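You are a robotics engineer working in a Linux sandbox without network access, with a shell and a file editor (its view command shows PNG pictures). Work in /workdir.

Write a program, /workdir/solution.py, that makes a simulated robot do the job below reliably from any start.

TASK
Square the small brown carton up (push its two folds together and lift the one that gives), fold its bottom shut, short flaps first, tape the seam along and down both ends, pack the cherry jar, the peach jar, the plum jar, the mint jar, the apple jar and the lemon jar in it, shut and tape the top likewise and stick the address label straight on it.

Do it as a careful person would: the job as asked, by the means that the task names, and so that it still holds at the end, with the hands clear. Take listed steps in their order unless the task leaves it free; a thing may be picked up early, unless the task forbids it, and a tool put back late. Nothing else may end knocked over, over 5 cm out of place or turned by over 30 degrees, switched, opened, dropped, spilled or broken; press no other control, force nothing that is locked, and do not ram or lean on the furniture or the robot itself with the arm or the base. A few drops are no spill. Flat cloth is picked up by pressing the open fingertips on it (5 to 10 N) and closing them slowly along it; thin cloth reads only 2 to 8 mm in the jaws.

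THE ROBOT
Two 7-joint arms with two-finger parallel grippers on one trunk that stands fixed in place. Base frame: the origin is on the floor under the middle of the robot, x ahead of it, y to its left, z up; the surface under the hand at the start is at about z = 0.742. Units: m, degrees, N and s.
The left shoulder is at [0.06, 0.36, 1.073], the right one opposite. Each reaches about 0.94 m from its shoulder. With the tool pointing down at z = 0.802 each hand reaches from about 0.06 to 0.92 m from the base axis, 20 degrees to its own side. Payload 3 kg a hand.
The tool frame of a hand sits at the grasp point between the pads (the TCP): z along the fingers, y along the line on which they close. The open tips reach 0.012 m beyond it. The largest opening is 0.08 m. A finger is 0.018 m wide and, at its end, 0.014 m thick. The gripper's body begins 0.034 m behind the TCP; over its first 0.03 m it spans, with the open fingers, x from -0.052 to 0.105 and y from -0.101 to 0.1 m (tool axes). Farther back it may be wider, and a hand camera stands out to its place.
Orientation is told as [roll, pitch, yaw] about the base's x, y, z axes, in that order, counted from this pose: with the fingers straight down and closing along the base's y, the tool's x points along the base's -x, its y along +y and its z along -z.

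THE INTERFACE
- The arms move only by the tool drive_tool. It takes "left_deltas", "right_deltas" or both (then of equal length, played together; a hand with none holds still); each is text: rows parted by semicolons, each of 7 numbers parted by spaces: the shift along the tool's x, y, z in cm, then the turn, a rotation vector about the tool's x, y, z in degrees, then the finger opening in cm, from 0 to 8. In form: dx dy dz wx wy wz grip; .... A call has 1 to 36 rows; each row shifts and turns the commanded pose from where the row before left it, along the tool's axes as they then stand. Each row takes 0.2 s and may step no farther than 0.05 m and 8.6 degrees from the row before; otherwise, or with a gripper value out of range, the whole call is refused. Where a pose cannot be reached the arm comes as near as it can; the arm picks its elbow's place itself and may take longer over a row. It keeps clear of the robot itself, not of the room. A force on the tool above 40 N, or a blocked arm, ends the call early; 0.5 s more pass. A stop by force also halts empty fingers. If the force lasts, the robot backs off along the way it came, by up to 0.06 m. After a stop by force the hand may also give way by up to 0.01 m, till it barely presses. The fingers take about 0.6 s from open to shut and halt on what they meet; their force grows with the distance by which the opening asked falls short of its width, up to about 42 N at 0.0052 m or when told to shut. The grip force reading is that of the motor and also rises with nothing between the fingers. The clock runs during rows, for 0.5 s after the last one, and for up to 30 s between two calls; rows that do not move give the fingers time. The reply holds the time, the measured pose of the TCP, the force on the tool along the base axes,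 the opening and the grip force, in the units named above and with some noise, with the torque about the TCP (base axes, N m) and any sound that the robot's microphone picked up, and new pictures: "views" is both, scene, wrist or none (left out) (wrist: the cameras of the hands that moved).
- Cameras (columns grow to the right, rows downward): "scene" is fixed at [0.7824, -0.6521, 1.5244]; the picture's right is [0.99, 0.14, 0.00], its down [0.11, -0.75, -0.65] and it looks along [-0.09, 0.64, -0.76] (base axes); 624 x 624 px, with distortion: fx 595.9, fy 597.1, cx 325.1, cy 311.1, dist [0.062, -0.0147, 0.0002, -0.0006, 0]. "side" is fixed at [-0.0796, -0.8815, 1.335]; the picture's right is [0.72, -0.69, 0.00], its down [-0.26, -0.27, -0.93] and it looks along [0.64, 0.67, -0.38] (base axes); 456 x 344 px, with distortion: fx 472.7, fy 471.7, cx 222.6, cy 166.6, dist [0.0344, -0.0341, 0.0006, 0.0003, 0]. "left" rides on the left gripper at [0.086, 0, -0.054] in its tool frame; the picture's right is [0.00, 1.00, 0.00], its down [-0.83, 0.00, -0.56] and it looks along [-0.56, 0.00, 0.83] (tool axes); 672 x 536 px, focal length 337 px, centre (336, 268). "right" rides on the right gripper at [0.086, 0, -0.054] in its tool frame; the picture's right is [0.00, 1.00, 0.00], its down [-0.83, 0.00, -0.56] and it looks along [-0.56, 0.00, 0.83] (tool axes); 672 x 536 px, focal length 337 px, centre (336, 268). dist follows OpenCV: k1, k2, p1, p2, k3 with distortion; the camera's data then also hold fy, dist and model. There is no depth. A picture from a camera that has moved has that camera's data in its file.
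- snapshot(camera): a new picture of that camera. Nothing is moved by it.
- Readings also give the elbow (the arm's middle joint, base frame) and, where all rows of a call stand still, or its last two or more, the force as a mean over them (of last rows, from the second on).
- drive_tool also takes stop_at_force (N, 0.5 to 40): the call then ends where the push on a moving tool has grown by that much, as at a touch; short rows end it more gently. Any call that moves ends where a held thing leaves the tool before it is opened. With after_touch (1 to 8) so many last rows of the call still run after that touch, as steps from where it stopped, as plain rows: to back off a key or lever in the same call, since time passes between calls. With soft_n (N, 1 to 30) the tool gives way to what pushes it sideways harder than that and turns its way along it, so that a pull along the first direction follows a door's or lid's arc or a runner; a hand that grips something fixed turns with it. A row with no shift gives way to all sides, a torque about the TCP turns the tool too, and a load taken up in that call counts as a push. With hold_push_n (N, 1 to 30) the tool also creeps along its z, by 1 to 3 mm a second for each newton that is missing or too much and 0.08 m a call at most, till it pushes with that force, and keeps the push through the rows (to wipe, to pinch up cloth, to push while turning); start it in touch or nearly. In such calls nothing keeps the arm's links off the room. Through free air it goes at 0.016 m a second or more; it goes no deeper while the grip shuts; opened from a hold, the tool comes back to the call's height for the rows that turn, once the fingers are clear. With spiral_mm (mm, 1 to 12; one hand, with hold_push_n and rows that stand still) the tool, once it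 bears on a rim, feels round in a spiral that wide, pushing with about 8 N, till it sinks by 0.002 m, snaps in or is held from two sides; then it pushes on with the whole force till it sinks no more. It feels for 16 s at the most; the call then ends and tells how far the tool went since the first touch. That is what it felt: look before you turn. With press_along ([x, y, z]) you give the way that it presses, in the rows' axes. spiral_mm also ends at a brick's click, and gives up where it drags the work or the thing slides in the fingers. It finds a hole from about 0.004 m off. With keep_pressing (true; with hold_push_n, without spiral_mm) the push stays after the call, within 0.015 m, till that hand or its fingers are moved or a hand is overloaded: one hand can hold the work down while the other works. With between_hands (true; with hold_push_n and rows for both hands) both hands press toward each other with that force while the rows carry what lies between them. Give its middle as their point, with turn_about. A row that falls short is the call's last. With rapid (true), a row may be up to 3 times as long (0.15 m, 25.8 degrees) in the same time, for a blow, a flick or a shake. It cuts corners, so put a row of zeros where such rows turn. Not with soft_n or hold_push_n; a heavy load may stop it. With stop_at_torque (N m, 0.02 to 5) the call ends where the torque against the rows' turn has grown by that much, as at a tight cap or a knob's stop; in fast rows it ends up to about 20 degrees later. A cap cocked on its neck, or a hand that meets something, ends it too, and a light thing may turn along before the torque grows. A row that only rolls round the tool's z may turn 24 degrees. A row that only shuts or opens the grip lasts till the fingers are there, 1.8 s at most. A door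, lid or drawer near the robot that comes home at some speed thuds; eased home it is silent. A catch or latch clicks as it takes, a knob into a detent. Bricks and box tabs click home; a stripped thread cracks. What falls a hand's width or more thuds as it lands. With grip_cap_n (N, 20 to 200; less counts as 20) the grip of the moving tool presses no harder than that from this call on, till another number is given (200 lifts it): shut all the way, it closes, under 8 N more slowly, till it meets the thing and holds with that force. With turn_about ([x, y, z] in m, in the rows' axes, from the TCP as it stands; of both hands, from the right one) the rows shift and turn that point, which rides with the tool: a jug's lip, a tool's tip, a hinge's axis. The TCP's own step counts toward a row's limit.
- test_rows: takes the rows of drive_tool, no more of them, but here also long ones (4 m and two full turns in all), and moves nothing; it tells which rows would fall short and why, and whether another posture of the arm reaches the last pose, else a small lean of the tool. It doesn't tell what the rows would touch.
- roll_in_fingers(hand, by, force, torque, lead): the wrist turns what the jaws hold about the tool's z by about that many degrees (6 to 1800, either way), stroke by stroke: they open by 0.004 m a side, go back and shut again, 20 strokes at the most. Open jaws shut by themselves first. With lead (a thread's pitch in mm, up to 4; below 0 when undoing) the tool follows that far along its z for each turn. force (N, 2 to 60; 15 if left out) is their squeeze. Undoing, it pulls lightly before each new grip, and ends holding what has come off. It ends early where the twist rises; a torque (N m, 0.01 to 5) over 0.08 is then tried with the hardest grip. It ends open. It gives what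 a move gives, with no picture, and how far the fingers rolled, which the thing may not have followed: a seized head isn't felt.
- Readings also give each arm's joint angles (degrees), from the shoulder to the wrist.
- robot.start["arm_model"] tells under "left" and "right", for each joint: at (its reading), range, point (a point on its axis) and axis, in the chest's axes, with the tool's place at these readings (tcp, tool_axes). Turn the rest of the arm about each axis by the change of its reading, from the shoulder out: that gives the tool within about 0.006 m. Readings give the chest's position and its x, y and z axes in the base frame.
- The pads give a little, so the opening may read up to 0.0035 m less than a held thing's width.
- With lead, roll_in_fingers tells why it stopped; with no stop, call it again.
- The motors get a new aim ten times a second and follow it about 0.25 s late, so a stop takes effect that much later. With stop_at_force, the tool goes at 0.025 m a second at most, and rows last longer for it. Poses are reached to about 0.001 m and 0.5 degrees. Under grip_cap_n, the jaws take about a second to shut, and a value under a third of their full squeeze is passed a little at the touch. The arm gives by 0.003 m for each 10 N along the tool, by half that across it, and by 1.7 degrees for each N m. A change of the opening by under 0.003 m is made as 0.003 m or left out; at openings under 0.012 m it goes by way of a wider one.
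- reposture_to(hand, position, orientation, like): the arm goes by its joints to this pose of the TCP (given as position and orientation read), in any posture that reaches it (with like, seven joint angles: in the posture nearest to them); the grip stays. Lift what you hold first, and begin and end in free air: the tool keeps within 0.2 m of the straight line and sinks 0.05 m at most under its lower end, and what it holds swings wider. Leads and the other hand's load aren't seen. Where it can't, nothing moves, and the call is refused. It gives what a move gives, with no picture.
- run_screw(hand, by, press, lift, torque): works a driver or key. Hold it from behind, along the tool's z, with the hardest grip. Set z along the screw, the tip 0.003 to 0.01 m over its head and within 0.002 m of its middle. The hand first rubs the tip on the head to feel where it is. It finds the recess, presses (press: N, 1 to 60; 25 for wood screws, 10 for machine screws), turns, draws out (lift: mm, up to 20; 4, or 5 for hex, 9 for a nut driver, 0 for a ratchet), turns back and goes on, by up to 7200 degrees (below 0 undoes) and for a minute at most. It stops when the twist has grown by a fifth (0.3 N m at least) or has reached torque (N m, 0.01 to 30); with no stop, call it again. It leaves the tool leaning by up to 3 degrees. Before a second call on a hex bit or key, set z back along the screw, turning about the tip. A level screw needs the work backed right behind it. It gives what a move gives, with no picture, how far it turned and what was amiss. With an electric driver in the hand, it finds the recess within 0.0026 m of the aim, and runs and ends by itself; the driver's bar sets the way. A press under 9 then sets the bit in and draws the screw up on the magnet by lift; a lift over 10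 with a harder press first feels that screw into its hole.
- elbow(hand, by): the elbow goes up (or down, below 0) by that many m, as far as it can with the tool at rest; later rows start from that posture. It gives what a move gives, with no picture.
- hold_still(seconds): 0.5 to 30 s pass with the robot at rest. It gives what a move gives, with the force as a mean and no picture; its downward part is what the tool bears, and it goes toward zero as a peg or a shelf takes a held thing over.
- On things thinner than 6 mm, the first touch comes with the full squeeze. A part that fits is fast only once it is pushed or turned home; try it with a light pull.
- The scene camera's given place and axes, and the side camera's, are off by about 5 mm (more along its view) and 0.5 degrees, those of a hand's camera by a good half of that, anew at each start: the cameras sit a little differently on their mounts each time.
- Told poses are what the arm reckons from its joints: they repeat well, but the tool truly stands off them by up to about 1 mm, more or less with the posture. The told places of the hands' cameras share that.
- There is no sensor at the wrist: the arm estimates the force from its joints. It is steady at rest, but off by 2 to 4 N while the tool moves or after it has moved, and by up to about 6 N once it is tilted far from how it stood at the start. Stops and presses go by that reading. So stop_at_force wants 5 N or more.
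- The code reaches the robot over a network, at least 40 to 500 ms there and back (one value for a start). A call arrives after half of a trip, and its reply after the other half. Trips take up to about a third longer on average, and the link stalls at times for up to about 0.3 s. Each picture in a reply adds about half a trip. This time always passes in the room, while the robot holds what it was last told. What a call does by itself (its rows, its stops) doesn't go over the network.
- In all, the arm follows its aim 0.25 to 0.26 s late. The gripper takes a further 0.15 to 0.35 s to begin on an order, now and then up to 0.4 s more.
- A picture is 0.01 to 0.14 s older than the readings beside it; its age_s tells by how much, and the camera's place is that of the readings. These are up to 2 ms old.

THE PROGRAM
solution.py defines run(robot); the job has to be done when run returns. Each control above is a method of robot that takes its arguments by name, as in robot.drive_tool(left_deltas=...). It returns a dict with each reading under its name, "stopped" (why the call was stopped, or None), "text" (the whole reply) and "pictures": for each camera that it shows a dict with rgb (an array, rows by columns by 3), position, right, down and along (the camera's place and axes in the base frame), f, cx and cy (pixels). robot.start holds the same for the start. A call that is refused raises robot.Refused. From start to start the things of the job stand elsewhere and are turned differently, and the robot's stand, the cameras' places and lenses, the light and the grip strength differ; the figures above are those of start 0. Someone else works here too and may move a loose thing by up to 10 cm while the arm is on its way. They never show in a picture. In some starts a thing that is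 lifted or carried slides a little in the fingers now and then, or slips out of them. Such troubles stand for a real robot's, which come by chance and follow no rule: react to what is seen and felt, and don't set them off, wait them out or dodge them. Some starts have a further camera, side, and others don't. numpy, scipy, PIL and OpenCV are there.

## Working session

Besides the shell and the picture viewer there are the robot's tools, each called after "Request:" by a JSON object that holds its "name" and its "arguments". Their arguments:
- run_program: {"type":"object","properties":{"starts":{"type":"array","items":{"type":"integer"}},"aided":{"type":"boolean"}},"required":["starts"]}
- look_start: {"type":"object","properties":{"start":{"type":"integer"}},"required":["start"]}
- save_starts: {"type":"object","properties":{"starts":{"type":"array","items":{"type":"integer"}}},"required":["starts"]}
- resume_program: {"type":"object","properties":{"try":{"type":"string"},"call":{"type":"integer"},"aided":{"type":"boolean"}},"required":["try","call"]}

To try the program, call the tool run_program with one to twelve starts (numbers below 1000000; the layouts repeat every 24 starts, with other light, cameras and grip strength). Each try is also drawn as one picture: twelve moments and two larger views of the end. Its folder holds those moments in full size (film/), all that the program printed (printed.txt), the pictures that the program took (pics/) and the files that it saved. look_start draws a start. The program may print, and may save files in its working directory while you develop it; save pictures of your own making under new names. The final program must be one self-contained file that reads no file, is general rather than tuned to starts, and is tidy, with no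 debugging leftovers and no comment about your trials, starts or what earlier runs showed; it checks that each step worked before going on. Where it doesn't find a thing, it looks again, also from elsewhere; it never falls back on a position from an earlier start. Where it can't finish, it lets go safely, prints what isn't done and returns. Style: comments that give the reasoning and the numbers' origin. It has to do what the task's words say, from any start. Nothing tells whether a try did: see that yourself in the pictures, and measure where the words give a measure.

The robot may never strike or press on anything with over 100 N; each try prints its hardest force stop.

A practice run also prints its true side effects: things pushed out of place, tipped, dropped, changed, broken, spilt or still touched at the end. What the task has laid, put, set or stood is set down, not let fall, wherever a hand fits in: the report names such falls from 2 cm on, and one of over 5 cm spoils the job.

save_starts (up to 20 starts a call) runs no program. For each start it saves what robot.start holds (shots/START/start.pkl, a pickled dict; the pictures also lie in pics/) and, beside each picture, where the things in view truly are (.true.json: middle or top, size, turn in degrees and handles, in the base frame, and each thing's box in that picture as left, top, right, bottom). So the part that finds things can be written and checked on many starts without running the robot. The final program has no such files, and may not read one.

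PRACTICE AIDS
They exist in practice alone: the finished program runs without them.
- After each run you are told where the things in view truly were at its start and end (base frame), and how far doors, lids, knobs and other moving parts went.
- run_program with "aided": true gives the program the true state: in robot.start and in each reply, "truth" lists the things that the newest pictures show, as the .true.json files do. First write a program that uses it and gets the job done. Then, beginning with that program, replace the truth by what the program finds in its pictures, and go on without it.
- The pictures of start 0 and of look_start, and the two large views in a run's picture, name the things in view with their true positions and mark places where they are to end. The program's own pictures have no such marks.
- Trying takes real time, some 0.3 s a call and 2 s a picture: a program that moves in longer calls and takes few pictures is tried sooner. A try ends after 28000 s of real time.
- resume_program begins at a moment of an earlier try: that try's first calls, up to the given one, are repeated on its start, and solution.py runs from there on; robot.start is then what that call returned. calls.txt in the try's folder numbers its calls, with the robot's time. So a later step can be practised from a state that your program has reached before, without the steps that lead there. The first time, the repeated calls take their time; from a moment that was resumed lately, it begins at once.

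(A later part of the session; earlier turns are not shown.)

```bash
cd /workdir && cat src/d_room.py src/e_poses.py
```

```text
# ---------------------------------------------------------------- what stands where

TRANSIT = TABLE + 0.19  # the TCP's height on its way: above the upright carton's open flaps
JAR_OPEN = 6.4          # 9 mm to spare on each side of a jar
PARK_GRIP = -0.008      # the TCP over the lid when a jar is set aside,
PACK_GRIP = 0.004       # and when it is packed: the hand's body must stay above the carton's rim


def outside(frame, along, across, points):
    """The level distance of points from a rectangle in a frame."""
    local = frame.local(points)[..., :2]
    low, high = np.transpose([along, across])
    return norm(np.maximum(0, np.maximum(low - local, local - high)))


def upright_grip(place, yaw, lean, grip):
    """Leaning about the line on which the fingers close keeps the pads upright on a jar."""
    return Pose(place, turn(Z, yaw) @ down(pitch=-lean), grip)


class Room:
    """The things on the table as last seen, and the room that they leave for the hands."""

    def __init__(self):
        self.jars = {}  # the middles of the lids, for the jars that stand on the table
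        self.gun = self.label = self.leaflet = None
        self.front = self.right = self.wall = None

    def clearance(self, points, but=()):
        """The least distance from points to the wall, the leaflet, the gun, the feeder and the jars."""
        def gap(level, top):
            return np.hypot(level, np.maximum(points[:, 2] - top, 0)).min()

        a, n, h = self.leaflet.local(points).T
        ahead = np.maximum(LEAFLET_SLOPE * h - a, 0) / np.hypot(1, LEAFLET_SLOPE)
        return min(self.wall - points[:, 1].max(), np.hypot(ahead, np.maximum(abs(n) - LEAFLET_HALF, 0)).min(),
                   gap(outside(self.gun, (-0.06, 0.06), (-0.012, 0.012), points), GUN_Z + 0.018),
                   gap(outside(self.gun, (0.06, 0.25), (-0.05, 0.08), points), GUN_Z + 0.028),
                   gap(outside(self.label, (-LABEL_L / 2, 0.086), (-0.06, 0.06), points), LABEL_Z),
                   *(gap(np.maximum(norm((points - lid)[:, :2]) - JAR_R, 0), lid[2])
                     for name, lid in self.jars.items() if name not in but))

    def room_for(self, pose, but=()):
        return self.clearance(pose.world(np.vstack(hand_parts(pose.grip))), but)

    def jar_grip(self, hand, name, lid, heights, leans):
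        """The handiest way to stand round a jar, as (yaw, lean, height), or None."""
        best, best_score = None, -np.inf
        for height, lean, twist in product(heights, leans, np.arange(-105, 196, 7.5)):  # as the last joint allows
            # Beyond 12 mm more room is of no use; then the least twist and lean and the deepest grip win.
            cost = 2e-5 * abs(twist) + 1e-4 * abs(lean) + 0.2 * height
            if 0.012 - cost < best_score:
                continue
            yaw = bearing(hand, lid) - SIDE[hand] * twist
            pose = upright_grip(lid + height * Z, yaw, lean, JAR_OPEN)
            # Close to the robot a hand that leans would line up with its forearm, where the wrist is singular.
            cramped = norm((pose.world(-0.21 * Z) - SHOULDER[hand])[:2]) < 0.45 + 0.004 * abs(lean)
            spare = min(spare_reach(hand, pose), spare_reach(hand, pose.raised_to(TRANSIT)))
            if spare > 0.007 and not cramped:
                free = min(self.room_for(pose, [name]), spare / 2, 0.012)
                if free > 0.003 and free - cost > best_score:
                    best, best_score = (yaw, lean, height), free - cost
        return best

    def notice_jars(self, views, middle, reach, ignore=lambda place: False):
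        """Takes the jars' places from new pictures, also of those that were moved. Returns the names seen."""
        seen, strays = {}, []
        for group in gather_lids(views, middle, reach):
            place = lid_place(group)
            known = [name for name, lid in self.jars.items() if norm(lid - place) < 0.015]
            if known:
                seen[known[0]] = place
            elif not ignore(place):
                strays.append(group)
        missing = [name for name in self.jars if name not in seen]
        for name, group in name_jars(strays, missing, self.jars).items():
            if norm(lid_place(group) - self.jars[name]) < 0.13:  # things are moved by 0.1 m at most
                seen[name] = lid_place(group)
        self.jars.update(seen)
        return list(seen)


# ---------------------------------------------------------------- the hands on the carton
# A standing carton's frame has a along the seam, away from the robot, and h = 0 at the long flaps' creases.

BOTTOM_UP = TABLE + FLAP + WALL_H + 0.0005  # it stands on its open top flaps
UPRIGHT = TABLE + WALL_H + 0.0025           # it stands on its shut bottom
PINCH = 0.058                               # a flap is pinched this far from its crease
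PINCH_TWIST = 15                            # the hand's slant in the flap's plane, which keeps the wrist off its singularity


def squeeze_poses(flat, angle, push, heights):
    """Both hands at the folds of the lying carton when it is open by angle, each aimed push into it.

    The left fingers, shut, block the left fold with the edge of their tips. The right hand hooks the
    right fold with one finger and lifts it round the lower end of the right wall.
    """
    # The rising left wall passes under the lump on the left hand, which then backs off and serves as its stop.
    back = max(0, 0.04 - 0.055 * cos(angle) / sin(angle))
    # The hook stays a little below the fold, so that it cannot slip over it.
    lift = 0.15 * (sin(angle) - sin(2)) - np.interp(angle, [20, 60, 90], [0, 0.004, 0.006])
    inward = 0.15 * (1 - cos(angle)) - np.interp(angle, [10, 90], [0, 0.003])
    blocker = flat.down(-90, np.interp(angle, [10, 30], [-4, 0]))  # once upright, its camera clears the tape gun
    return {"left": point_at(flat.at(0, FOLD + back - push, heights["left"]), vec(-0.009, 0, TIP), blocker, 0),
            "right": point_at(flat.at(0, inward + push - FOLD, heights["right"] + lift), vec(0, -0.04, TIP),
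                              flat.down(0, 15), 8)}


def shear_pose(box, hand, angle, offset, lean, reach=PINCH):
    """A hand on the long flap of a standing carton whose corners stand at angle, offset along that flap.

    The flap is bent outward by lean, or the two hands would not get past each other.
    """
    side = SIDE[hand]
    crease = box.at(side * HALF_W * cos(angle) + offset, side * HALF_W * sin(angle))
    return Pose(crease + reach * Z, box.down(pitch=PINCH_TWIST), 0).turned(turn(box.along, -side * lean), crease)


def flap_way(outward, angle):
    """Along a flap from its crease, and out of its outer face. At 0 it is upright, at 90 shut."""
    return Z * cos(angle) - outward * sin(angle), outward * cos(angle) + Z * sin(angle)


def on_flap(crease, outward, angle, distance, axes, grip, face=1):
    along, normal = flap_way(outward, angle)
    return touching(crease + along * distance + face * normal * CARD / 2, face * normal, axes, grip)


def splay_pose(box, hand, angle):
    """Shut fingers on the inner face of a long flap."""
    side = SIDE[hand]
    axes = box.down(-90 * side, -side * np.interp(angle, [-40, 10], [0, 15]))
    return on_flap(box.at(0, side * HALF_W), side * box.left, angle, 0.06, axes, 0, face=-1)


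def crease_pose(box, skew, hand, angle):
    """Shut fingers on the outer face of a short flap: the left hand on the far one, the right on the near one."""
    side = SIDE[hand]
    # Off the middle the pushes would skew the carton, so the hands make room for each other by leaning apart.
    if hand == "left":
        axes = box.down(-180, np.interp(angle, [0, 80], [-18, -8]), np.interp(angle, [0, 70], [0, 17]))
    else:
        axes = box.down(0, np.interp(angle, [0, 80], [10, 8]), np.interp(angle, [0, 70], [-10, -15]))
    crease = box.at(side * HALF_L, 0, -0.0035)  # a card lower than the long flaps' creases
    distance = np.interp(angle, [-20, 20, 100], [0.063, 0.055, 0.047])
    return on_flap(crease, side * turn(Z, -skew) @ box.along, angle, distance, axes, 0)


def fold_pose(box, hand, angle):
    """Open fingers on the outer face of a long flap. A flap that is spread far rides on their sides."""
    side, left = SIDE[hand], hand == "left"
    lean = np.interp(angle, [-88, -65, 0, 80], [20, 30, 30, 40 if left else 42])  # less at first: the camera is low
    outward, steep = side * box.left, max(angle, -lean)
    crease = box.at(-0.025 if left else 0.035, side * HALF_W)
    crease = crease + FLAP * (flap_way(outward, angle)[0] - flap_way(outward, steep)[0])
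    axes = box.down(-90 * side, -side * lean)
    return on_flap(crease, outward, steep, np.interp(angle, [-30, 20], [0.062, 0.042 if left else 0.05]), axes, 8)


def rim_pose(box, a, n, lean):
    """Open fingers on the carton's top, leaning outward. Their pads grip only up to a lean of 12 degrees."""
    side = np.sign(n)
    return touching(box.at(a, n, CARD / 2), Z, box.down(-90 * side, -lean * side), 8)


def clamp_pose(hand, middle, heading, roll, push):
    """A level hand whose open fingertips press flat on a long wall, where their pads grip."""
    side, axes = SIDE[hand], turn(Z, heading) @ turn(Y, roll)
    place = middle + axes @ Y * side * (HALF_W + CARD / 2 + TIP - push)
    return Pose(place, axes @ np.column_stack([-Z, side * X, -side * Y]), 4)


TAIL = 0.053     # the tape runs a little over half way down each end, as the leaflet shows
GUN_GRIP = 0.05  # along the handle, near the gun's balance point
GUN_HANDLE = 0.022
ROLLER = vec(GUN_ROLLER[0] - GUN_GRIP, -GUN_ROLLER[1], 0)  # in the axes of the hand that holds the gun


def gun_pose(box, a, h, pitch, n=0.0):
    """The left hand with the gun's roller at a place. At pitch 90 the gun points down, at more back to the robot."""
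    nose = box.along * cos(pitch) - Z * sin(pitch)
    return point_at(box.at(a, n, h), ROLLER, np.column_stack([nose, np.cross(-box.left, nose), -box.left]), 0)


LABEL_BITE = 0.015  # how far the fingertips reach over the label's end


def label_pose(tip, heading, slant, grip):
    """The right hand, 37 degrees from level and closing up and down, with its fingertips at a place.

    slant turns the fingers to the right in the plane in which they pinch.
    """
    return point_at(tip, TIP * Z, turn(Z, heading) @ down(90, 0, 37 - 90) @ turn(Y, slant), grip)
```

```bash
cd /workdir && sed -n 1,400p src/f_job.py
```

```text
# ---------------------------------------------------------------- the job

# Survey stations: x, distance to each side, z, yaw (camera outward), roll (outward), pitch.
STATIONS = ((0.70, 0.225, 1.05, 0, 0, 0), (0.68, 0.225, 1.05, 0, 0, 22), (0.70, 0.27, 1.04, 90, 15, 0))
# Where the jars go, in the task's order: a, n, the hand's yaw and lean, and the side to which the jar is
# then pushed. The hand cannot reach the corners, and the middle ones go first, while there is room for it.
SLOTS = ((0, -0.027, -50, 0, 0), (0, 0.027, -50, 0, 0), (0.05, 0.015, 0, 5, 1),
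         (0.05, -0.015, 0, 5, 0), (-0.05, -0.015, 180, 5, -1), (-0.05, 0.015, 180, 5, 0))
# Postures with the right hand at the carton's near end and the left one at its far end, the elbows apart.
NEAR_END, FAR_END = (0, 0, 35, 135, 15, 30, -6), (-5, 30, 30, 90, -5, 50, -130)


class Job:
    def __init__(self, robot):
        self.arms, self.room = Arms(robot), Room()
        self.flat, self.angle = None, 2.0  # the lying carton and how far it is open
        self.work = None                   # where it is to stand
        self.box, self.skew = None, 0.0    # the standing carton and how far it is out of square
        self.spread = (-85, -85)           # the angles at which its long flaps rest
        self.packed = []                   # the places of the jars in it
        self.gun_home = None               # where the tape gun was gripped, while it is held

    def withdraw(self, *hands):
        """Up, and back to the hand's own side."""
        for hand in hands:
            self.arms.go(hand, self.arms.aim[hand].raised_to(0.98))
            y = min(self.work.origin[1] + 0.38 * SIDE[hand], self.room.wall - 0.22)
            self.arms.repose(hand, Pose((0.52, y, 1.07), DOWN, 8))

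    def flank(self):
        """Both hands over the standing carton's sides, cameras outward. The one nearer its middle goes first."""
        box = self.box
        for hand in sorted(HANDS, key=lambda hand: abs(box.local(self.arms.aim[hand].place)[1])):
            self.arms.repose(hand, Pose(box.at(0, 0.14 * SIDE[hand], 0.16), box.down(-90 * SIDE[hand]), 8))

    # ------------------------------------------------------------ finding things

    def survey(self):
        arms = self.arms
        views = [arms.view(hand, arms.reply["pictures"][hand]) for hand in HANDS]
        for hand in HANDS:  # the readings are rounded; from here on the aims are known exactly
            arms.repose(hand, arms.aim[hand], arms.reply[hand + "_joint angles"])
        # The carton lies where both hands reach; the stations are laid round it.
        middle = locate(views, lying_outline, cardness, TABLE, (0.69, 0.03, 0), (0.12, 0.15), 24)[0].origin[1]
        for shift in (vec(0, 0, 0), vec(-0.06, 0.03, 0.03), vec(0.02, -0.04, -0.03)):
            for x, across, z, yaw, roll, pitch in STATIONS:
                arms.both(lambda hand: [Pose(shift + (x, middle - 0.02 + SIDE[hand] * across, z),
                                             down(-SIDE[hand] * yaw, SIDE[hand] * roll, pitch), 8)], wait=1)
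                views += arms.look(*HANDS)
            missing = self.read_room(views, middle)
            if not missing:
                return self.choose_work_place()
            views = views[-2 * len(STATIONS):]
        raise Trouble("not found: " + ", ".join(missing))

    def read_room(self, views, middle):
        """Finds everything in the survey's pictures and returns what is missing."""
        room = self.room
        lids = name_jars(gather_lids(views, (0.76, middle), (0.25, 0.55)), list(JAR_TINTS))
        self.arms.mounts = fit_mounts([group for group in lids.values() if len(group) > 1])
        for view in views:
            view.remount(self.arms.mounts[view.hand])
        room.jars = {name: lid_place(group) for name, group in lids.items()}
        shares = {}
        self.flat, _, shares["carton"] = locate(views, lying_outline, cardness, TABLE, (0.69, middle, 0), 0.13, 24)
        room.gun, _, shares["tape gun"] = locate(views, gun_outline, redness, GUN_Z, (0.7, middle + 0.35, 0), 0.16, 36,
                                                 [0.012], [0.003])
        room.label, _, shares["label"] = locate(views, label_outline, whiteness, LABEL_Z, (0.78, middle - 0.36, 0), 0.19, 42)
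        room.leaflet, _, shares["leaflet"] = locate(views, leaflet_outline, greyness, TABLE, (0.87, middle, 0), (0.06, 0.1), 6)
        room.front, right, room.wall = table_edges(views, middle)
        room.right = min(right, room.label.origin[1] - 0.06)  # the feeder stands on the table
        return [name for name, share in shares.items() if share < 0.35] + [
            name + " jar" for name in JAR_TINTS if len(lids.get(name, ())) < 2]

    def choose_work_place(self):
        """At the table's edge and turned by 20 degrees, both arms get round the carton, the gun too.

        Of those places it takes the one nearest the middle that leaves the hands clear of gun and feeder.
        """
        def merit(box):
            poses = [fold_pose(box, hand, -88) + 0.025 * SIDE[hand] * box.left for hand in HANDS]
            poses += [clamp_pose(hand, box.at(-0.068, 0, 0.05), box.heading, 0, -0.025) for hand in HANDS]
            poses += [fold_pose(box, "right", 90), rim_pose(box, 0, -0.068, 38),
                      clamp_pose("right", box.origin + (0.07, 0, 0.084), 10, 90, -0.01)]
            free = min(self.room.room_for(pose, self.room.jars) for pose in poses)
            return min(free, 0.015) - 0.02 * abs(box.origin[1] - 0.02)

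        self.work = max((Frame(self.room.front + 0.068, y, 20, UPRIGHT) for y in np.arange(-0.01, 0.131, 0.01)), key=merit)

    def find_lying(self, views, angle, spread):
        flat, (angle,), share = locate(views, lying_outline, cardness, TABLE, self.flat.pose, 0.12, 18, [angle], [spread])
        if share > 0.4:
            self.flat, self.angle = flat, angle
        return share > 0.4

    def look_at_lying(self, angle, spread):
        """Both cameras look in from above the folds."""
        arms = self.arms
        for shift in (0, -0.05, 0.04):
            flat = self.flat
            arms.together({hand: [arms.aim[hand].raised_to(0.93)] for hand in HANDS})
            poses = {"left": Pose(flat.at(shift, 0.15, 0.24), flat.down(-90), 8),
                     "right": Pose(flat.at(shift, -0.17, 0.24), flat.down(0, 15), 8)}
            for hand in sorted(HANDS, key=lambda hand: abs(flat.local(arms.aim[hand].place)[1])):
                arms.repose(hand, poses[hand])
            arms.together({hand: [pose] for hand, pose in poses.items()})
            views = arms.look(*HANDS)
            self.room.notice_jars(views, flat.origin[:2], (0.22, 0.42))
            if self.find_lying(views, angle, spread):
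                return
        raise Trouble("the lying carton is not to be seen")

    def find_box(self, views, flaps):
        """Fits the standing carton, its long flaps at about these angles. Returns their angles, or None."""
        skew, spread = (0, 0.1) if min(flaps) > 60 else (self.skew, 3)  # shut flaps hold it square
        box, (*angles, skew), share = locate(views, top_outline, cardness, self.box.origin[2], self.box.pose, 0.12, 15,
                                             [*flaps, skew], [8, 8, spread])
        if share < 0.4:
            return None
        self.box, self.skew = box, skew
        return angles

    def side_views(self, hands=HANDS, lift=0.0):
        """The hands' cameras look in from the sides, from another place each time that they are asked."""
        for a, h in ((0, 0.15), (-0.04, 0.2), (0.04, 0.18)):
            box = self.box
            self.arms.together({hand: [Pose(box.at(a, 0.13 * SIDE[hand], h + lift), box.down(-90 * SIDE[hand]), 8)]
                                for hand in hands}, wait=1)
            yield self.arms.look(*hands)
        raise Trouble("the standing carton is not to be seen")

    def look_at_box(self, flaps, hands=HANDS):
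        return next(filter(None, (self.find_box(views, flaps) for views in self.side_views(hands))))

    def look_at_open_box(self, lean):
        """Makes sure that the carton stands square, with its flaps up. From high up the fingers hide none of them."""
        self.flank()
        for views in self.side_views(lift=0.08):
            box, (_, skew), share = locate(views, rim_outline, cardness, self.box.origin[2], self.box.pose, 0.12, 21,
                                           [lean, 0], [4, 5])
            if share > 0.65 and abs(skew) < 8:
                self.box = box
                return

    # ------------------------------------------------------------ jars

    def hand_for(self, name):
        return "left" if self.room.jars[name][1] > self.work.origin[1] else "right"

    def keep_out(self):
        """Where the carton or the hands will come down to a jar's height."""
        zones = [(self.work, (-0.165, 0.165), (-0.09, 0.09)), (self.work, (-0.115, 0.125), (-0.16, 0.16)),
                 (self.work, (-0.09, -0.045), (-0.195, 0.195)),  # the cameras, when the carton is turned over
                 (self.room.gun, (GUN_GRIP - 0.02, GUN_GRIP + 0.02), (-0.055, 0.055))]
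        if self.box is None:
            zones += [(self.flat, (-FLAT_DEPTH, FLAT_DEPTH), (-FOLD, FOLD)), (self.flat, (-0.101, 0.101), (0, FOLD + 0.08)),
                      (self.flat, (-0.025, 0.025), (-FOLD - 0.1, FOLD + 0.165))]
        return zones

    def in_the_way(self, lid, margin=0.006):
        return any(outside(*zone, lid) < JAR_R + margin for zone in self.keep_out())

    def packable(self, hand, name, lid):
        return all(self.room.jar_grip(hand, name, lid, [PACK_GRIP], [lean]) for lean in (0, 5))

    def clear_the_table(self):
        """Sets aside the jars that are in the way, and those that an upright hand cannot take. Near ones go first."""
        for _ in range(2 * len(JAR_TINTS)):
            jars = self.room.jars
            due = [name for name, lid in jars.items()
                   if self.in_the_way(lid) or not self.packable(self.hand_for(name), name, lid)]
            if not due:
                return
            self.carry(min(due, key=lambda name: jars[name][0]), self.set_aside)
        raise Trouble("the jars cannot be cleared away")

    def carry(self, name, errand, *details):
        """Runs an errand with a jar and tells whether it got there. One that slips out is looked for."""
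        arms, hand = self.arms, self.hand_for(name)
        if arms.aim[other(hand)].place[2] < 1.05:
            self.withdraw(other(hand))
        with suppress(Slipped):
            errand(hand, name, *details)
            return True
        below = self.room.jars[name] = vec(*arms.aim[hand].place[:2], TABLE + JAR_H)
        arms.go(hand, arms.aim[hand].raised_to(TRANSIT), arms.aim[hand].raised_to(TRANSIT + 0.05).opened(8))
        for yaw in (0, -90, 20, -60):
            arms.repose(hand, Pose((min(below[0], 0.75), below[1], TRANSIT + 0.08), down(yaw * SIDE[hand]), 8))
            if name in self.room.notice_jars(arms.look(hand), below[:2], 0.2, self.is_packed):
                return False
        raise Trouble(f"the {name} jar slipped out and is not to be seen standing")

    def free_spot(self, hand, name, lean, height):
        """The nearest free place to the table's front on the hand's side, with the yaw to set a jar down there."""
        room, side = self.room, SIDE[hand]
        spots = [vec(x, y, TABLE + JAR_H) for x in np.arange(room.front + 0.045, 0.82, 0.01)
                 for y in np.arange(room.right + 0.04, room.wall - 0.1, 0.01) if side * (y - self.work.origin[1]) > 0]
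        spots.sort(key=lambda spot: spot[0] + 0.4 * side * spot[1])
        for space in (0.022, 0.012):
            for spot in spots:
                foot = spot + circle(JAR_R, 12) - JAR_H * Z
                if self.in_the_way(spot, 0.012) or room.clearance(foot, [name]) < space:
                    continue
                grip = room.jar_grip(hand, name, spot, [height], [lean])
                if grip and self.packable(hand, name, spot):
                    return spot, grip[0]
        raise Trouble(f"no room for the {name} jar")

    def swing_to(self, hand, place, yaw, lean, **options):
        """Moves an upright hand, turning it the way round that its last joint allows."""
        start = self.arms.aim[hand]
        goal = upright_grip(place, yaw, lean, start.grip)
        twist = yaw_of(hand, goal) - yaw_of(hand, start)
        halfway = Pose((start.place + goal.place) / 2, turn(Z, -twist / 2) @ goal.axes, start.grip)
        self.arms.go(hand, *([halfway] if abs(twist) > 90 else []), goal, **options)

    def take_jar(self, hand, name, heights, leans):
        """Looks at the jar from close above, grips it and lifts it. Returns the grip's lean and height."""
        arms, room = self.arms, self.room
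        arms.go(hand, arms.aim[hand].raised_to(TRANSIT).opened(JAR_OPEN))
        hover = 0.06
        for _ in range(7):
            lid = room.jars[name]
            grip = room.jar_grip(hand, name, lid, heights, leans)
            if not grip:
                raise Trouble(f"no way to grip the {name} jar")
            yaw, lean, height = grip
            self.swing_to(hand, vec(*lid[:2], TRANSIT), yaw, lean)
            arms.go(hand, upright_grip(lid + hover * Z, yaw, lean, JAR_OPEN), step=0.03, wait=1)
            seen = room.notice_jars(arms.look(hand), lid[:2], 0.14, self.is_packed)
            moved = norm(room.jars[name] - lid) > 0.008
            if name in seen and hover < 0.1 and not moved:
                pose = upright_grip(room.jars[name] + height * Z, yaw, lean, JAR_OPEN)
                with suppress(Trouble):  # a finger that meets the lid stops the hand
                    arms.go(hand, pose.raised_to(lid[2] + 0.025), pose, step=0.012, wait=1)
                    arms.set_grip(hand, 0, grip_cap_n=200)
                    if self.holds_jar(hand):
                        arms.go(hand, arms.aim[hand] + 0.02 * Z, step=0.01)
                    if self.holds_jar(hand):
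                        return lean, height
                arms.set_grip(hand, JAR_OPEN)
                arms.go(hand, pose + 0.05 * Z, step=0.012)
            hover = 0.06 if name in seen else min(hover + 0.08, 0.25)  # from higher up it sees more
            arms.go(hand, arms.aim[hand].raised_to(TRANSIT))
        raise Trouble(f"the {name} jar cannot be picked up")

    def holds_jar(self, hand):
        return abs(self.arms.opening(hand) - 2 * JAR_R) < 0.006

    def is_packed(self, place):
        return any(norm(self.box.local(place)[:2] - slot) < 0.025 for slot in self.packed)

    def set_aside(self, hand, name):
        arms = self.arms
        lean, height = self.take_jar(hand, name, (PARK_GRIP, PACK_GRIP), sorted(range(-32, 33, 4), key=abs))
        spot, yaw = self.free_spot(hand, name, lean, height)
        carry = LABEL_Z + 0.015 + JAR_H + height  # the jar's foot passes over the feeder
        arms.go(hand, arms.aim[hand].raised_to(carry), step=0.03)
        self.swing_to(hand, vec(*spot[:2], carry), yaw, lean, step=0.03)
        pose = upright_grip(spot + height * Z, yaw, lean, 0)
        arms.go(hand, pose + 0.02 * Z, step=0.02)
        arms.go(hand, pose, step=0.005, wait=1)
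        arms.set_grip(hand, JAR_OPEN)
        arms.go(hand, arms.aim[hand].raised_to(TRANSIT), step=0.025)
        self.room.jars[name] = spot

    # ------------------------------------------------------------ squaring up

    def square_up(self):
        """Pushes the folds together and lifts the right one, whose hinge lies higher, till the walls stand upright."""
        # The fingers' edges are set at the two hinges; a carton that stays flat is tried a little higher or lower.
        for left, right in ((0.0034, 0.0095), (0.0027, 0.0085), (0.0042, 0.0105), (0.0027, 0.0105)):
            for _ in range(3):
                self.clear_the_table()
                self.look_at_lying(self.angle, 0.1 if self.angle < 5 else 6)
                if not any(map(self.in_the_way, self.room.jars.values())):
                    break
            risen = True
            with suppress(Trouble):  # after a stop by force the cameras tell how far it got
                risen = self.open_by_folds({"left": left, "right": right})
            self.arms.both(lambda hand: [self.arms.aim[hand] + 0.02 * SIDE[hand] * self.flat.left + 0.005 * Z], step=0.006)
            if risen:
                self.look_at_lying(28, 8)
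                if self.angle > 18:
                    return
        raise Trouble("the carton stays flat")

    def open_by_folds(self, heights):
        arms, flat = self.arms, self.flat

        def follow(angles, push, **options):
            poses = [squeeze_poses(flat, angle, push(angle), heights) for angle in angles]
            arms.both(lambda hand: [pose[hand] for pose in poses], wait=1, **options)

        beside = squeeze_poses(flat, 2, -0.015, heights)
        arms.both(lambda hand: [beside[hand].raised_to(0.9), beside[hand] + 0.015 * Z], step=0.03)
        follow([2], lambda angle: -0.015, step=0.004)
        follow([2], lambda angle: 0.012, step=0.004)  # about 22 N

        def push(angle):
            return np.interp(angle, [8, 20, 40], [0.012, 0.006, 0.002])

        follow(range(4, 35, 2), push, step=0.01)
        # If the walls have risen, the folds are now 0.345 m apart; a carton that lifts like a plank keeps its 0.36.
        span = norm(arms.reading("left").world(vec(-0.009, 0, TIP)) - arms.reading("right").world(vec(0, -0.04, TIP)))
        opened = span < 0.351
        if opened:
            follow(range(36, 93, 2), push, step=0.01)
            follow([92], lambda angle: -0.012, step=0.003)  # the hook gets off the wall's top before it sinks
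            follow(range(89, 19, -3), lambda angle: -0.012, step=0.02)
        else:
            follow(range(32, 1, -3), push, step=0.01)
        return opened

    def stand_bottom_up(self):
        """Stands the carton on its top flaps and opens it past square, since its creases spring back by 48 degrees."""
        arms, flat = self.arms, self.flat
        self.withdraw("right")
        # The upper wall's bottom flap is pinched in line with the carton's balance point.
        offset = -HALF_W * cos(self.angle)
        crease = flat.at(-WALL_H / 2, FOLD - HALF_L + offset, 0.0055 + 2 * HALF_W * sin(self.angle))

        def carrying(place, dip, grip=0):
            return Pose(place, flat.down(-90, PINCH_TWIST, dip - 90), grip)

        # The hand dips by 25 degrees to keep its body off the table. The carton gives way by 6 mm as the flap bends up.
        pinch = carrying(crease + (PINCH - 0.006) * (Z * sin(20) - flat.along * cos(20)), 25, 8)
        ready = pinch - 0.05 * flat.along
        arms.repose("left", carrying(ready.place + 0.14 * Z, 90))
        arms.go("left", carrying(ready.place + 0.1 * Z, 50, 8), ready + 0.03 * Z, ready)
        arms.go("left", pinch, step=0.015, wait=1)
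        self.pinch_flap("left")

        def hanging(dip):
            """The carton is above the jars by the time that it swings out of the place where it lay."""
            free = np.interp(dip, [25, 64], [0.015, JAR_H + 0.012])
            return carrying(vec(*pinch.place[:2], TABLE + free + (PINCH + WALL_H + FLAP) * sin(dip) + 0.09 * cos(dip)), dip)

        box = Frame(*self.work.pose, BOTTOM_UP)
        angle = 39  # it was opened to 88, and off its side its weight no longer holds it shut
        stand = shear_pose(box, "left", angle, offset, 0)
        arms.go("left", *map(hanging, range(25, 91, 13)), stand + (JAR_H + 0.016) * Z, stand + 0.02 * Z, step=0.025, swing=6)
        arms.go("left", stand - 0.003 * Z, step=0.004, wait=2)
        reach = np.clip(arms.reading("left").place[2] - BOTTOM_UP, PINCH - 0.004, PINCH + 0.01)
        self.box = box

        offsets = {"left": offset, "right": -0.02}  # away from the sharp corner, where a finger would not fit in

        def shear(angles, lean=22, hands=HANDS, **options):
            arms.together({hand: [shear_pose(box, hand, each, offsets[hand], lean, reach) for each in angles]
                           for hand in hands}, **options)

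        shear([angle], 10, ["left"], swing=5)  # any more and the stiff crease would tip the carton
        pinch = shear_pose(box, "right", angle, offsets["right"], 14, reach).opened(6.6)
        arms.repose("right", pinch + 0.08 * Z - 0.03 * box.left)
        arms.go("right", pinch + 0.045 * Z, pinch, step=0.015, wait=1)
        self.pinch_flap("right")
        # The corners stop at 135 degrees; then the flaps begin to twist the fingers open.
        shear(np.linspace(angle, 128, 20), wait=1)
        pinched = sum(map(arms.opening, HANDS))
        for each in range(137, 153, 3):
            shear([each], wait=2)
            if sum(map(arms.opening, HANDS)) > pinched + 0.001:
                break
        shear([each], wait=25)  # the set grows for some seconds
        shear(np.linspace(each, 88, 13))
        shear([88], lean=18, wait=1)
        for hand in ("right", "left"):
            arms.set_grip(hand, 4)
        arms.both(lambda hand: [arms.aim[hand] + 0.07 * Z + 0.04 * SIDE[hand] * box.left], step=0.025)

    def pinch_flap(self, hand):
        self.arms.set_grip(hand, 0, grip_cap_n=25)
        if not 0.0015 < self.arms.opening(hand) < 0.012:
            raise Trouble("the fingers missed the flap")

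    # ------------------------------------------------------------ folding

    def splay(self, lean):
        """Bends the long flaps, which lean out by about that much, out of the way. From 150 degrees they spring back to level."""
        self.look_at_open_box(lean)
        arms, box = self.arms, self.box
        arms.both(lambda hand: [splay_pose(box, hand, 12) + 0.06 * Z, splay_pose(box, hand, 12)], step=0.025)
        arms.both(lambda hand: [splay_pose(box, hand, angle) for angle in range(0, -151, -10)], wait=8)
        arms.both(lambda hand: [splay_pose(box, hand, angle) for angle in range(-135, -59, 15)]
                  + [splay_pose(box, hand, -60) + 0.08 * Z])
        self.spread = self.look_at_box((-85, -85))
        if max(self.spread) > -60:
            raise Trouble("a long flap does not stay out of the way")

    def fold_shut(self, deepest):
        """Short flaps first, then the long ones. The right hand is left holding both of these down."""
        arms, box = self.arms, self.box
        # The short flaps are overbent, both at once so that the carton stays put; they then rest at about 60 degrees.
        start = {hand: crease_pose(box, self.skew, hand, -24) for hand in HANDS}
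        arms.repose("right", start["right"] + 0.1 * Z, NEAR_END)
        arms.repose("left", start["left"] + 0.1 * Z, FAR_END)
        arms.both(lambda hand: [start[hand] + 0.05 * Z, start[hand]], step=0.025)
```

```bash
cd /workdir && sed -n 400,770p src/f_job.py
```

```text
        arms.both(lambda hand: [start[hand] + 0.05 * Z, start[hand]], step=0.025)
        arms.both(lambda hand: [crease_pose(box, self.skew, hand, angle) for angle in np.linspace(0, deepest, 12)], wait=12)
        arms.both(lambda hand: [crease_pose(box, self.skew, hand, angle) for angle in np.arange(deepest, 29, -15)]
                  + [crease_pose(box, self.skew, hand, 30) + 0.1 * Z])
        self.spread = self.look_at_box(self.spread)

        # The right fingers hold both short flaps down on the wall's edge, which also anchors the carton.
        box = self.box
        hold = rim_pose(box, 0, -0.079, 10)
        arms.together({"left": [Pose(box.at(-0.02, 0.2, 0.15), box.down(-90, -30), 8)], "right": [hold + 0.1 * Z]})
        arms.go("right", hold + 0.05 * Z, hold + 0.004 * Z, step=0.015, wait=2)
        arms.press("right", -Z, 0.006)
        self.fold_long_flap("left", self.spread[0], 0.006)
        arms.go("right", hold + 0.05 * Z - 0.02 * box.left)
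        _, rest = self.look_at_box((90, self.spread[1]), ["right"])

        # Now the left hand is the anchor. It stands up on its pads meanwhile, or the carton would tip.
        box = self.box
        anchor = [rim_pose(box, -0.025, 0.04, lean) - 0.006 * Z for lean in (40, 30, 20, 10)]
        arms.go("left", *anchor, swing=5)
        self.fold_long_flap("right", rest, 0.003)
        arms.go("left", *anchor[::-1], swing=5)
        # The right hand turns about its near finger till the far one lies on the left flap, and frees the left hand.
        pressing, pivot = arms.aim["right"], box.at(-0.012, 0.05 - HALF_W, CARD / 2)
        twisted = pressing.turned(turn(Z, 33), pivot)
        arms.go("right", *[pressing.turned(turn(Z, angle) @ turn(box.left, -3), pivot) for angle in (0, 8, 16, 24, 33)])
        arms.go("right", twisted, twisted - 0.0065 * Z, step=CREEP, swing=1, wait=2)
        shut = fold_pose(box, "left", 90)
        arms.go("left", shut + 0.01 * box.left + 0.015 * Z, shut + 0.12 * box.left + 0.08 * Z)
        if min(self.look_at_box((90, 90), ["left"])) < 72:
            raise Trouble("the long flaps are not shut")

    def fold_long_flap(self, hand, rest, press):
        box = self.box
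        beside = fold_pose(box, hand, rest) + 0.025 * SIDE[hand] * box.left
        self.arms.go(hand, beside + 0.06 * Z, beside)
        self.arms.go(hand, *[fold_pose(box, hand, angle) for angle in np.linspace(rest, 76, 17)])
        # At 90 degrees the flap lands hard on the short ones.
        self.arms.go(hand, fold_pose(box, hand, 83), fold_pose(box, hand, 90), fold_pose(box, hand, 90) - press * Z,
                     step=CREEP, wait=2)

    # ------------------------------------------------------------ taping

    def grip_gun(self):
        """Finds the gun, makes sure from close above that it still lies there, and grips its handle."""
        arms, room = self.arms, self.room

        def find(views):
            gun, _, share = locate(views, gun_outline, redness, GUN_Z, room.gun.pose, 0.12, 21, [0.012], [0.003])
            if share < 0.4:
                return False
            stays, room.gun = norm(gun.origin - room.gun.origin) < 0.015, gun
            return stays

        for shift in (0, -0.04, 0.02, -0.02, 0):
            views = []
            for a, n, yaw in ((0.04, -0.05, -90), (GUN_GRIP, 0, -180)):
                arms.repose("left", Pose(room.gun.at(a + shift, n, 0.21), room.gun.down(yaw), 8))
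                views += arms.look("left")
            if not find(views):
                continue
            pose = Pose(room.gun.at(GUN_GRIP, 0), room.gun.down(-180), 5)
            arms.go("left", pose.opened(8) + 0.08 * Z, step=0.03, wait=1)
            if find(arms.look("left")):
                arms.go("left", pose + 0.05 * Z, pose, step=0.015, wait=1)
                arms.set_grip("left", 0, grip_cap_n=200)
                if abs(arms.opening("left") - GUN_HANDLE) < 0.004:
                    self.gun_home = pose.opened(0)
                    return
            arms.go("left", arms.aim["left"].opened(5), pose + 0.2 * Z, step=0.025)
        raise Trouble("the tape gun cannot be picked up")

    def over_gun(self, tilt):
        """Between the gun's place and the carton, where the wrist has room to turn it."""
        return Pose((0.62, self.box.origin[1] + 0.25, 1.1), turn(Y, tilt) @ self.gun_home.axes, 0)

    def fetch_gun(self):
        """Brings it nose down to the near end. If it has turned in the fingers, it is laid back and taken anew."""
        arms = self.arms
        for _ in range(4):
            self.grip_gun()
            seated = hub_rim(*arms.look("left"))
            arms.shift("left", 0.02 * Z, step=0.01)
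            arms.shift("left", 0.15 * Z, step=0.03)
            arms.go("left", self.over_gun(35), gun_pose(self.box, -0.128, 0.06, 90, 0.08))
            if np.median(abs(hub_rim(*arms.look("left")) - seated)) < 30:  # pixels: 2 degrees or 4 mm
                return
            self.put_gun_back()
        raise Trouble("the tape gun keeps turning in the fingers")

    def put_gun_back(self):
        """It comes down from high up, because its nose may hang low."""
        arms, home = self.arms, self.gun_home
        arms.go("left", arms.aim["left"].raised_to(1.08))
        arms.go("left", self.over_gun(30), home + 0.17 * Z)
        arms.go("left", home + 0.02 * Z, step=0.015)
        arms.go("left", home, step=0.006, wait=2)
        arms.set_grip("left", 5)
        self.gun_home = None
        arms.shift("left", 0.2 * Z)

    def roll(self, *path, **options):
        """Leads the gun's roller through points (a, h, pitch) and returns what was heard."""
        self.arms.sounds = ""
        self.arms.go("left", *[gun_pose(self.box, *point) for point in path], **options)
        return self.arms.sounds

    def pin_carton(self):
        """The right hand holds it by the top of its wall, beside the seam, with about 20 N."""
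        arms, hold = self.arms, rim_pose(self.box, 0, -0.068, 38)
        arms.go("right", arms.aim["right"] + 0.02 * Z, hold + 0.025 * Z, hold + 0.006 * Z, step=0.02, wait=1)
        arms.go("right", hold - 0.0075 * Z, step=CREEP, wait=2)

    def lay_strip(self):
        """Up the near wall, along the seam and down the far wall, where the blade cuts the tape.

        Tape that sticks is heard to rip off the roll, once in about 4 cm. It needs 4 to 5 N at the roller,
        and not much more pries the fingers open; so the gun is tipped toward each wall, for a shorter lever.
        """
        arms, box, roll = self.arms, self.box, self.roll
        touch = HALF_L + CARD / 2 + ROLLER_R
        for lag in (0.0054, 0.006, 0.0066, 0.0072):
            roll((-touch - 0.02, 0.03, 90), (-touch - 0.02, -TAIL, 70))
            roll((-touch - 0.012, -TAIL, 70), step=0.004, wait=2)
            arms.sounds = ""
            near, aim = np.subtract(arms.press("left", box.along, lag, ROLLER), touch + 0.012)
            heard = arms.sounds + roll((aim, -0.011, 70), step=0.006, wait=1)
            # Under load the roller locks on the edge, so it is eased round it.
            heard += roll((near + 0.003, 0.001, 76), (near + 0.005, 0.009, 84), (near + 0.011, 0.015, 92),
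                          (near + 0.021, 0.018, 100), step=0.008, swing=4, wait=2)
            if "rip" in heard:
                break
        else:
            raise Trouble("the tape does not take")
        top = 0.018 - arms.press("left", -Z, 0.003, ROLLER)[1]
        roll((near + 0.044, top, 100), step=0.008, wait=1)
        self.pin_carton()  # the tape now holds the flaps
        # The gun tips back on the way: below 135 degrees its blade would meet the far wall first.
        far, tipped = near + 2 * touch, 144
        if "rip" not in roll((0, top, 104), (0.046, top, 118), (far - 0.029, top, tipped), step=0.012, swing=5):
            raise Trouble("the tape does not run")
        roll((far - 0.016, top - 0.001, tipped), (far - 0.004, top, tipped), (far + 0.005, 0.004, tipped), step=0.005)
        for lag in (0.004, 0.0047, 0.0054):
            roll((far + 0.007, -0.012, tipped), step=0.005, wait=2)
            aim = far + 0.007 - arms.press("left", -box.along, lag, ROLLER)[1]
            if "rip" in roll((aim, -TAIL - 0.002, tipped), step=0.006, wait=2):
                break
            roll((far + 0.007, -TAIL, tipped), step=0.005)
        else:
            raise Trouble("the tape does not stick to the far end")
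        for pitch, back in ((138, 0), (134, 0), (130, 0.001), (126, 0.003), (122, 0.005), (118, 0.006), (114, 0.007)):
            if "snap" in roll((aim + back, -TAIL - 0.002, pitch), swing=2, wait=2):
                break
        else:
            raise Trouble("the tape is not cut")
        roll((aim + 0.014, -TAIL, pitch), (aim + 0.016, 0.04, 115), step=0.02)
        roll((0.05, 0.08, 90, 0.1))

    def taped(self):
        """Looks at both ends, and tells whether tape covers the seam and runs down each of them."""
        arms, box = self.arms, self.box
        arms.shift("right", 0.1 * Z)
        self.flank()
        if min(self.look_at_box((90, 90))) < 72:
            raise Trouble("the tape does not hold the flaps")
        box = self.box
        arms.repose("right", Pose(box.at(-0.14, -0.01, 0.11), box.down(0, 10), 8), NEAR_END)
        arms.repose("left", Pose(box.at(0.14, 0.01, 0.11), box.down(-180, -10), 8), FAR_END)
        far, near = arms.look(*HANDS)
        self.flank()
        seam, end = [(a, CARD / 2) for a in np.linspace(-0.1, 0.1, 11)], HALF_L + CARD / 2
        depths = (-0.01, -0.018, -0.026, -0.034)  # the other strip's tails may reach up to here
        found = [tape_contrast([far, near], box, seam), tape_contrast([near], box, [(-end, h) for h in depths]),
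                 tape_contrast([far], box, [(end, h) for h in depths])]
        return all((contrasts > 0.1).mean() > 0.7 for contrasts in found)  # tape gives 0.3, bare card 0

    def tape(self):
        for again in (False, True):
            if again:
                self.arms.go("right", rim_pose(self.box, 0, -0.068, 38) + 0.08 * Z)
                self.pin_carton()
            self.fetch_gun()
            self.lay_strip()
            self.put_gun_back()
            if self.taped():
                return
        raise Trouble("the tape does not cover the seam and both ends")

    # ------------------------------------------------------------ turning over

    def turn_over(self):
        """Both hands lay the carton on its far end; then the left one lifts it upright by a flap."""
        arms, box, work = self.arms, self.box, self.work
        # The hands clamp it near the end that comes up, so that they stay high over the table.
        start, heading = box.at(-0.068, 0, -0.024), 10
        lying = vec(work.origin[0] + 0.07, work.origin[1], TABLE + HALF_L + CARD / 2 + 0.068)
        rim = FLAP + WALL_H - 0.023  # from the clamp to the open flaps' edges

        def clamp(*stages, **options):
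            arms.both(lambda hand: [clamp_pose(hand, *stage) for stage in stages], **options)

        for hand, like in (("left", (15, 25, 0, 125, 120, 70, -160)), ("right", (-10, 45, 20, 90, 65, 85, -130))):
            arms.repose(hand, clamp_pose(hand, start + 0.15 * Z, box.heading, 0, -0.04), like)
        clamp((start, box.heading, 0, -0.025), (start, box.heading, 0, -0.008), step=0.025)
        clamp((start, box.heading, 0, 0.005), step=0.003, wait=2)  # about 9 N
        arc = []
        for roll in np.linspace(0, 90, 13):
            place = start + (lying - start) * roll / 90
            place[2] = TABLE + 0.02 + (lying[2] - TABLE) * sin(roll) + rim * cos(roll)
            arc.append((place, box.heading + (heading - box.heading) * roll / 90, roll, 0.005))
        clamp(*arc, step=0.02)
        clamp((lying, heading, 90, 0.005), step=0.005, wait=2)
        clamp((lying, heading, 90, -0.006), step=0.004)
        clamp((lying + 0.02 * Z, heading, 90, -0.03), (lying + 0.12 * Z, heading, 90, -0.05))
        self.withdraw("right")

        def carrying(place, yaw, roll, grip=0):
            return Pose(place, turn(Z, yaw) @ down(180, 0, roll - 90), grip)

        ahead = turn(Z, heading)
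        pinch = carrying(lying + ahead @ vec(0.022 - rim, HALF_W, -0.058), heading, 0, 4)
        arms.repose("left", Pose((0.48, work.origin[1] + 0.18, 1.08), down(-90), 4))
        arms.repose("left", pinch + ahead @ vec(-0.08, 0.02, 0.12), (50, 32, 0, 135, -120, 85, -14))
        arms.go("left", pinch - 0.05 * ahead[:, 0], pinch, step=0.02, wait=1)
        self.pinch_flap("left")
        stand, arc = work.at(0.01, HALF_W, FLAP - 0.022), []
        for roll in np.linspace(0, 90, 13):
            place = pinch.place + (stand - pinch.place) * roll / 90
            place[2] = TABLE + 0.025 + (pinch.place[2] - TABLE) * cos(roll) + (stand[2] - TABLE) * sin(roll)
            arc.append(carrying(place, heading + (work.heading - heading) * roll / 90, roll))
        arms.go("left", *arc, step=0.02)
        arms.go("left", carrying(stand, work.heading, 90), step=0.006, wait=2)
        arms.set_grip("left", 3)
        arms.shift("left", 0.1 * Z)
        self.box = work

    # ------------------------------------------------------------ packing

    def pack(self):
        for name, slot in zip(JAR_TINTS, SLOTS):
            if not any(self.carry(name, self.pack_jar, *slot) for _ in range(3)):
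                raise Trouble(f"the {name} jar keeps slipping out")
        self.flank()
        self.spread = self.look_at_box(self.spread)

    def pack_jar(self, hand, name, a, n, yaw, lean, push):
        arms, side = self.arms, SIDE[hand]
        self.take_jar(hand, name, [PACK_GRIP], [lean])
        del self.room.jars[name]
        box = self.box
        yaw += box.heading

        def at(a, n, h, grip=0):
            return upright_grip(box.at(a, n, h), yaw, lean, grip)

        # The jar comes in from the side, between the short flaps. At the ends the floor is two cards thick.
        low = TABLE + (2 * CARD if a else CARD) + JAR_H + PACK_GRIP - UPRIGHT
        arms.go(hand, arms.aim[hand].raised_to(TRANSIT), step=0.03)
        self.swing_to(hand, box.at(0.9 * a, 0.17 * side, 0.11), yaw, lean)
        arms.go(hand, at(0.9 * a, n, 0.11), at(a, n, 0.06), wait=1)
        arms.go(hand, at(a, n, low + 0.006), step=0.012, wait=1)
        arms.go(hand, at(a, n, low), step=0.003, wait=2)
        if not self.holds_jar(hand):
            raise Slipped(name)
        arms.set_grip(hand, 5.4)
        arms.shift(hand, 0.025 * Z, step=0.012)
        if push:
            arms.go(hand, at(a, n - 0.045 * push, low + 0.025), at(a, n - 0.045 * push, low), step=0.012, wait=1)
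            arms.go(hand, at(a, 0.0115 * push, low), step=0.005, wait=2)
            arms.go(hand, at(a, 0.005 * push, low), at(a, 0.005 * push, low + 0.03), step=0.015)
        self.packed.append(vec(a, 0.048 * push if push else n))
        arms.go(hand, at(0.8 * a, 0, 0.11, JAR_OPEN))

    # ------------------------------------------------------------ the label

    def take_label(self):
        arms, room = self.arms, self.room
        for shift in (0, -0.04, 0.02, -0.02):
            label = room.label
            arms.repose("right", Pose(label.at(shift - 0.07, 0, 0.17), label.down(), 8))
            label, _, share = locate(arms.look("right"), label_outline, whiteness, LABEL_Z, label.pose, 0.12, 21)
            if share < 0.6:
                continue
            room.label = label
            # Its near end sticks out of the feeder. It is pinched a little above its plane, so as not to lever it.
            slant = np.clip(label.heading - bearing("right", label.origin) - 5, 0, 20)  # or the wrist would not bend far enough
            pinch = label_pose(label.at(LABEL_BITE - LABEL_L / 2, 0, 0.004), label.heading, slant, 3)
            arms.repose("right", pinch - 0.06 * label.along + 0.12 * Z, (-70, 70, 63, 122, -150, 36, 0))
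            arms.go("right", pinch - 0.04 * label.along, pinch, step=0.02, wait=1)
            arms.set_grip("right", 1.4)
            arms.set_grip("right", 0, grip_cap_n=25)
            arms.shift("right", 0.02 * Z, step=0.005)
            arms.shift("right", 0.04 * Z + 0.01 * label.along, step=0.008)
            arms.shift("right", 0.07 * Z + 0.01 * label.along, step=0.015)
            return slant
        raise Trouble("the label is not to be seen")

    def stick_label(self):
        """On the right top flap, beside the seam, as the leaflet shows."""
        arms, box = self.arms, self.box
        self.withdraw("left")
        slant = self.take_label()
        n, free = -0.034, LABEL_L - LABEL_BITE

        def laying(h, back=0.0, grip=0):
            """The label hangs at 46 degrees. Its far end lands first, and the hand sinks round that end."""
            chord = free - np.interp(h, [0.018, 0.05], [0.0025, 0.0005])
            a = LABEL_L / 2 - np.sqrt(chord ** 2 - min(h, 0.07) ** 2)
            return label_pose(box.at(a - back, n, CARD / 2 + h), box.heading, slant, grip)

        arms.go("right", laying(0.13), laying(0.09), step=0.03, wait=2)
        arms.go("right", *map(laying, (0.07, 0.06, 0.05, 0.04, 0.03, 0.024, 0.019)), step=0.006, wait=1)
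        # The glue holds on to the lower finger, which is therefore drawn out slowly, along the label.
        arms.set_grip("right", 1.2)
        arms.go("right", laying(0.019, 0.035, 1.2), step=0.004, wait=1)
        arms.go("right", label_pose(box.at(-0.12, n, 0.14), box.heading, slant, 1.2))

        # It is dabbed down from the middle outward with about 10 N. Rubbing would drag the carton along.
        def dabbing(a, h, grip):
            return Pose(box.at(a, n, CARD / 2 + TIP + h), box.down(), grip)

        arms.repose("right", dabbing(0, 0.15, 0))
        for grip in (0, 4):
            arms.go("right", dabbing(0, 0.02, grip), wait=2)
            arms.go("right", *[dabbing(0.016 * place, h, grip) for place in (0, 1, 2, 3, -1, -2, -3)
                               for h in (0.012, 0.004, -0.003, -0.003, -0.003, 0.012, 0.012)], step=0.02)
        arms.shift("right", 0.1 * Z)
        self.flank()
        self.look_at_box((90, 90))
        label, _, share = locate(arms.look(*HANDS), label_outline, whiteness, UPRIGHT + CARD / 2,
                                 (*self.box.at(0, n)[:2], self.box.heading), 0.04, 21)
        self.withdraw(*HANDS)
        if share < 0.5 or abs(label.heading - self.box.heading) > 5:
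            raise Trouble("the label does not lie straight")

    # ------------------------------------------------------------ all of it

    def steps(self):
        return [("find the things", self.survey),
                ("square the carton up", self.square_up),
                ("stand it bottom up", self.stand_bottom_up),
                ("spread the long bottom flaps", lambda: self.splay(11)),  # the pinching has bent them
                ("fold the bottom shut", lambda: self.fold_shut(112)),
                ("tape the bottom", self.tape),
                ("turn the carton over", self.turn_over),
                ("spread the long top flaps", lambda: self.splay(0)),
                ("pack the jars", self.pack),
                ("fold the top shut", lambda: self.fold_shut(106)),  # the jars stop the short flaps sooner
                ("tape the top", self.tape),
                ("stick the label on", self.stick_label)]

    def let_go(self):
        pass


def run(robot):
    job = Job(robot)
    steps = job.steps()
    for index, (name, step) in enumerate(steps):
        try:
            step()
        except (Trouble, robot.Refused) as trouble:
            job.let_go()
            print(f"Stopped: {trouble}. Not done: {'; '.join(name for name, _ in steps[index:])}.")
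            return
    print("The carton is packed, taped and labelled.")
```

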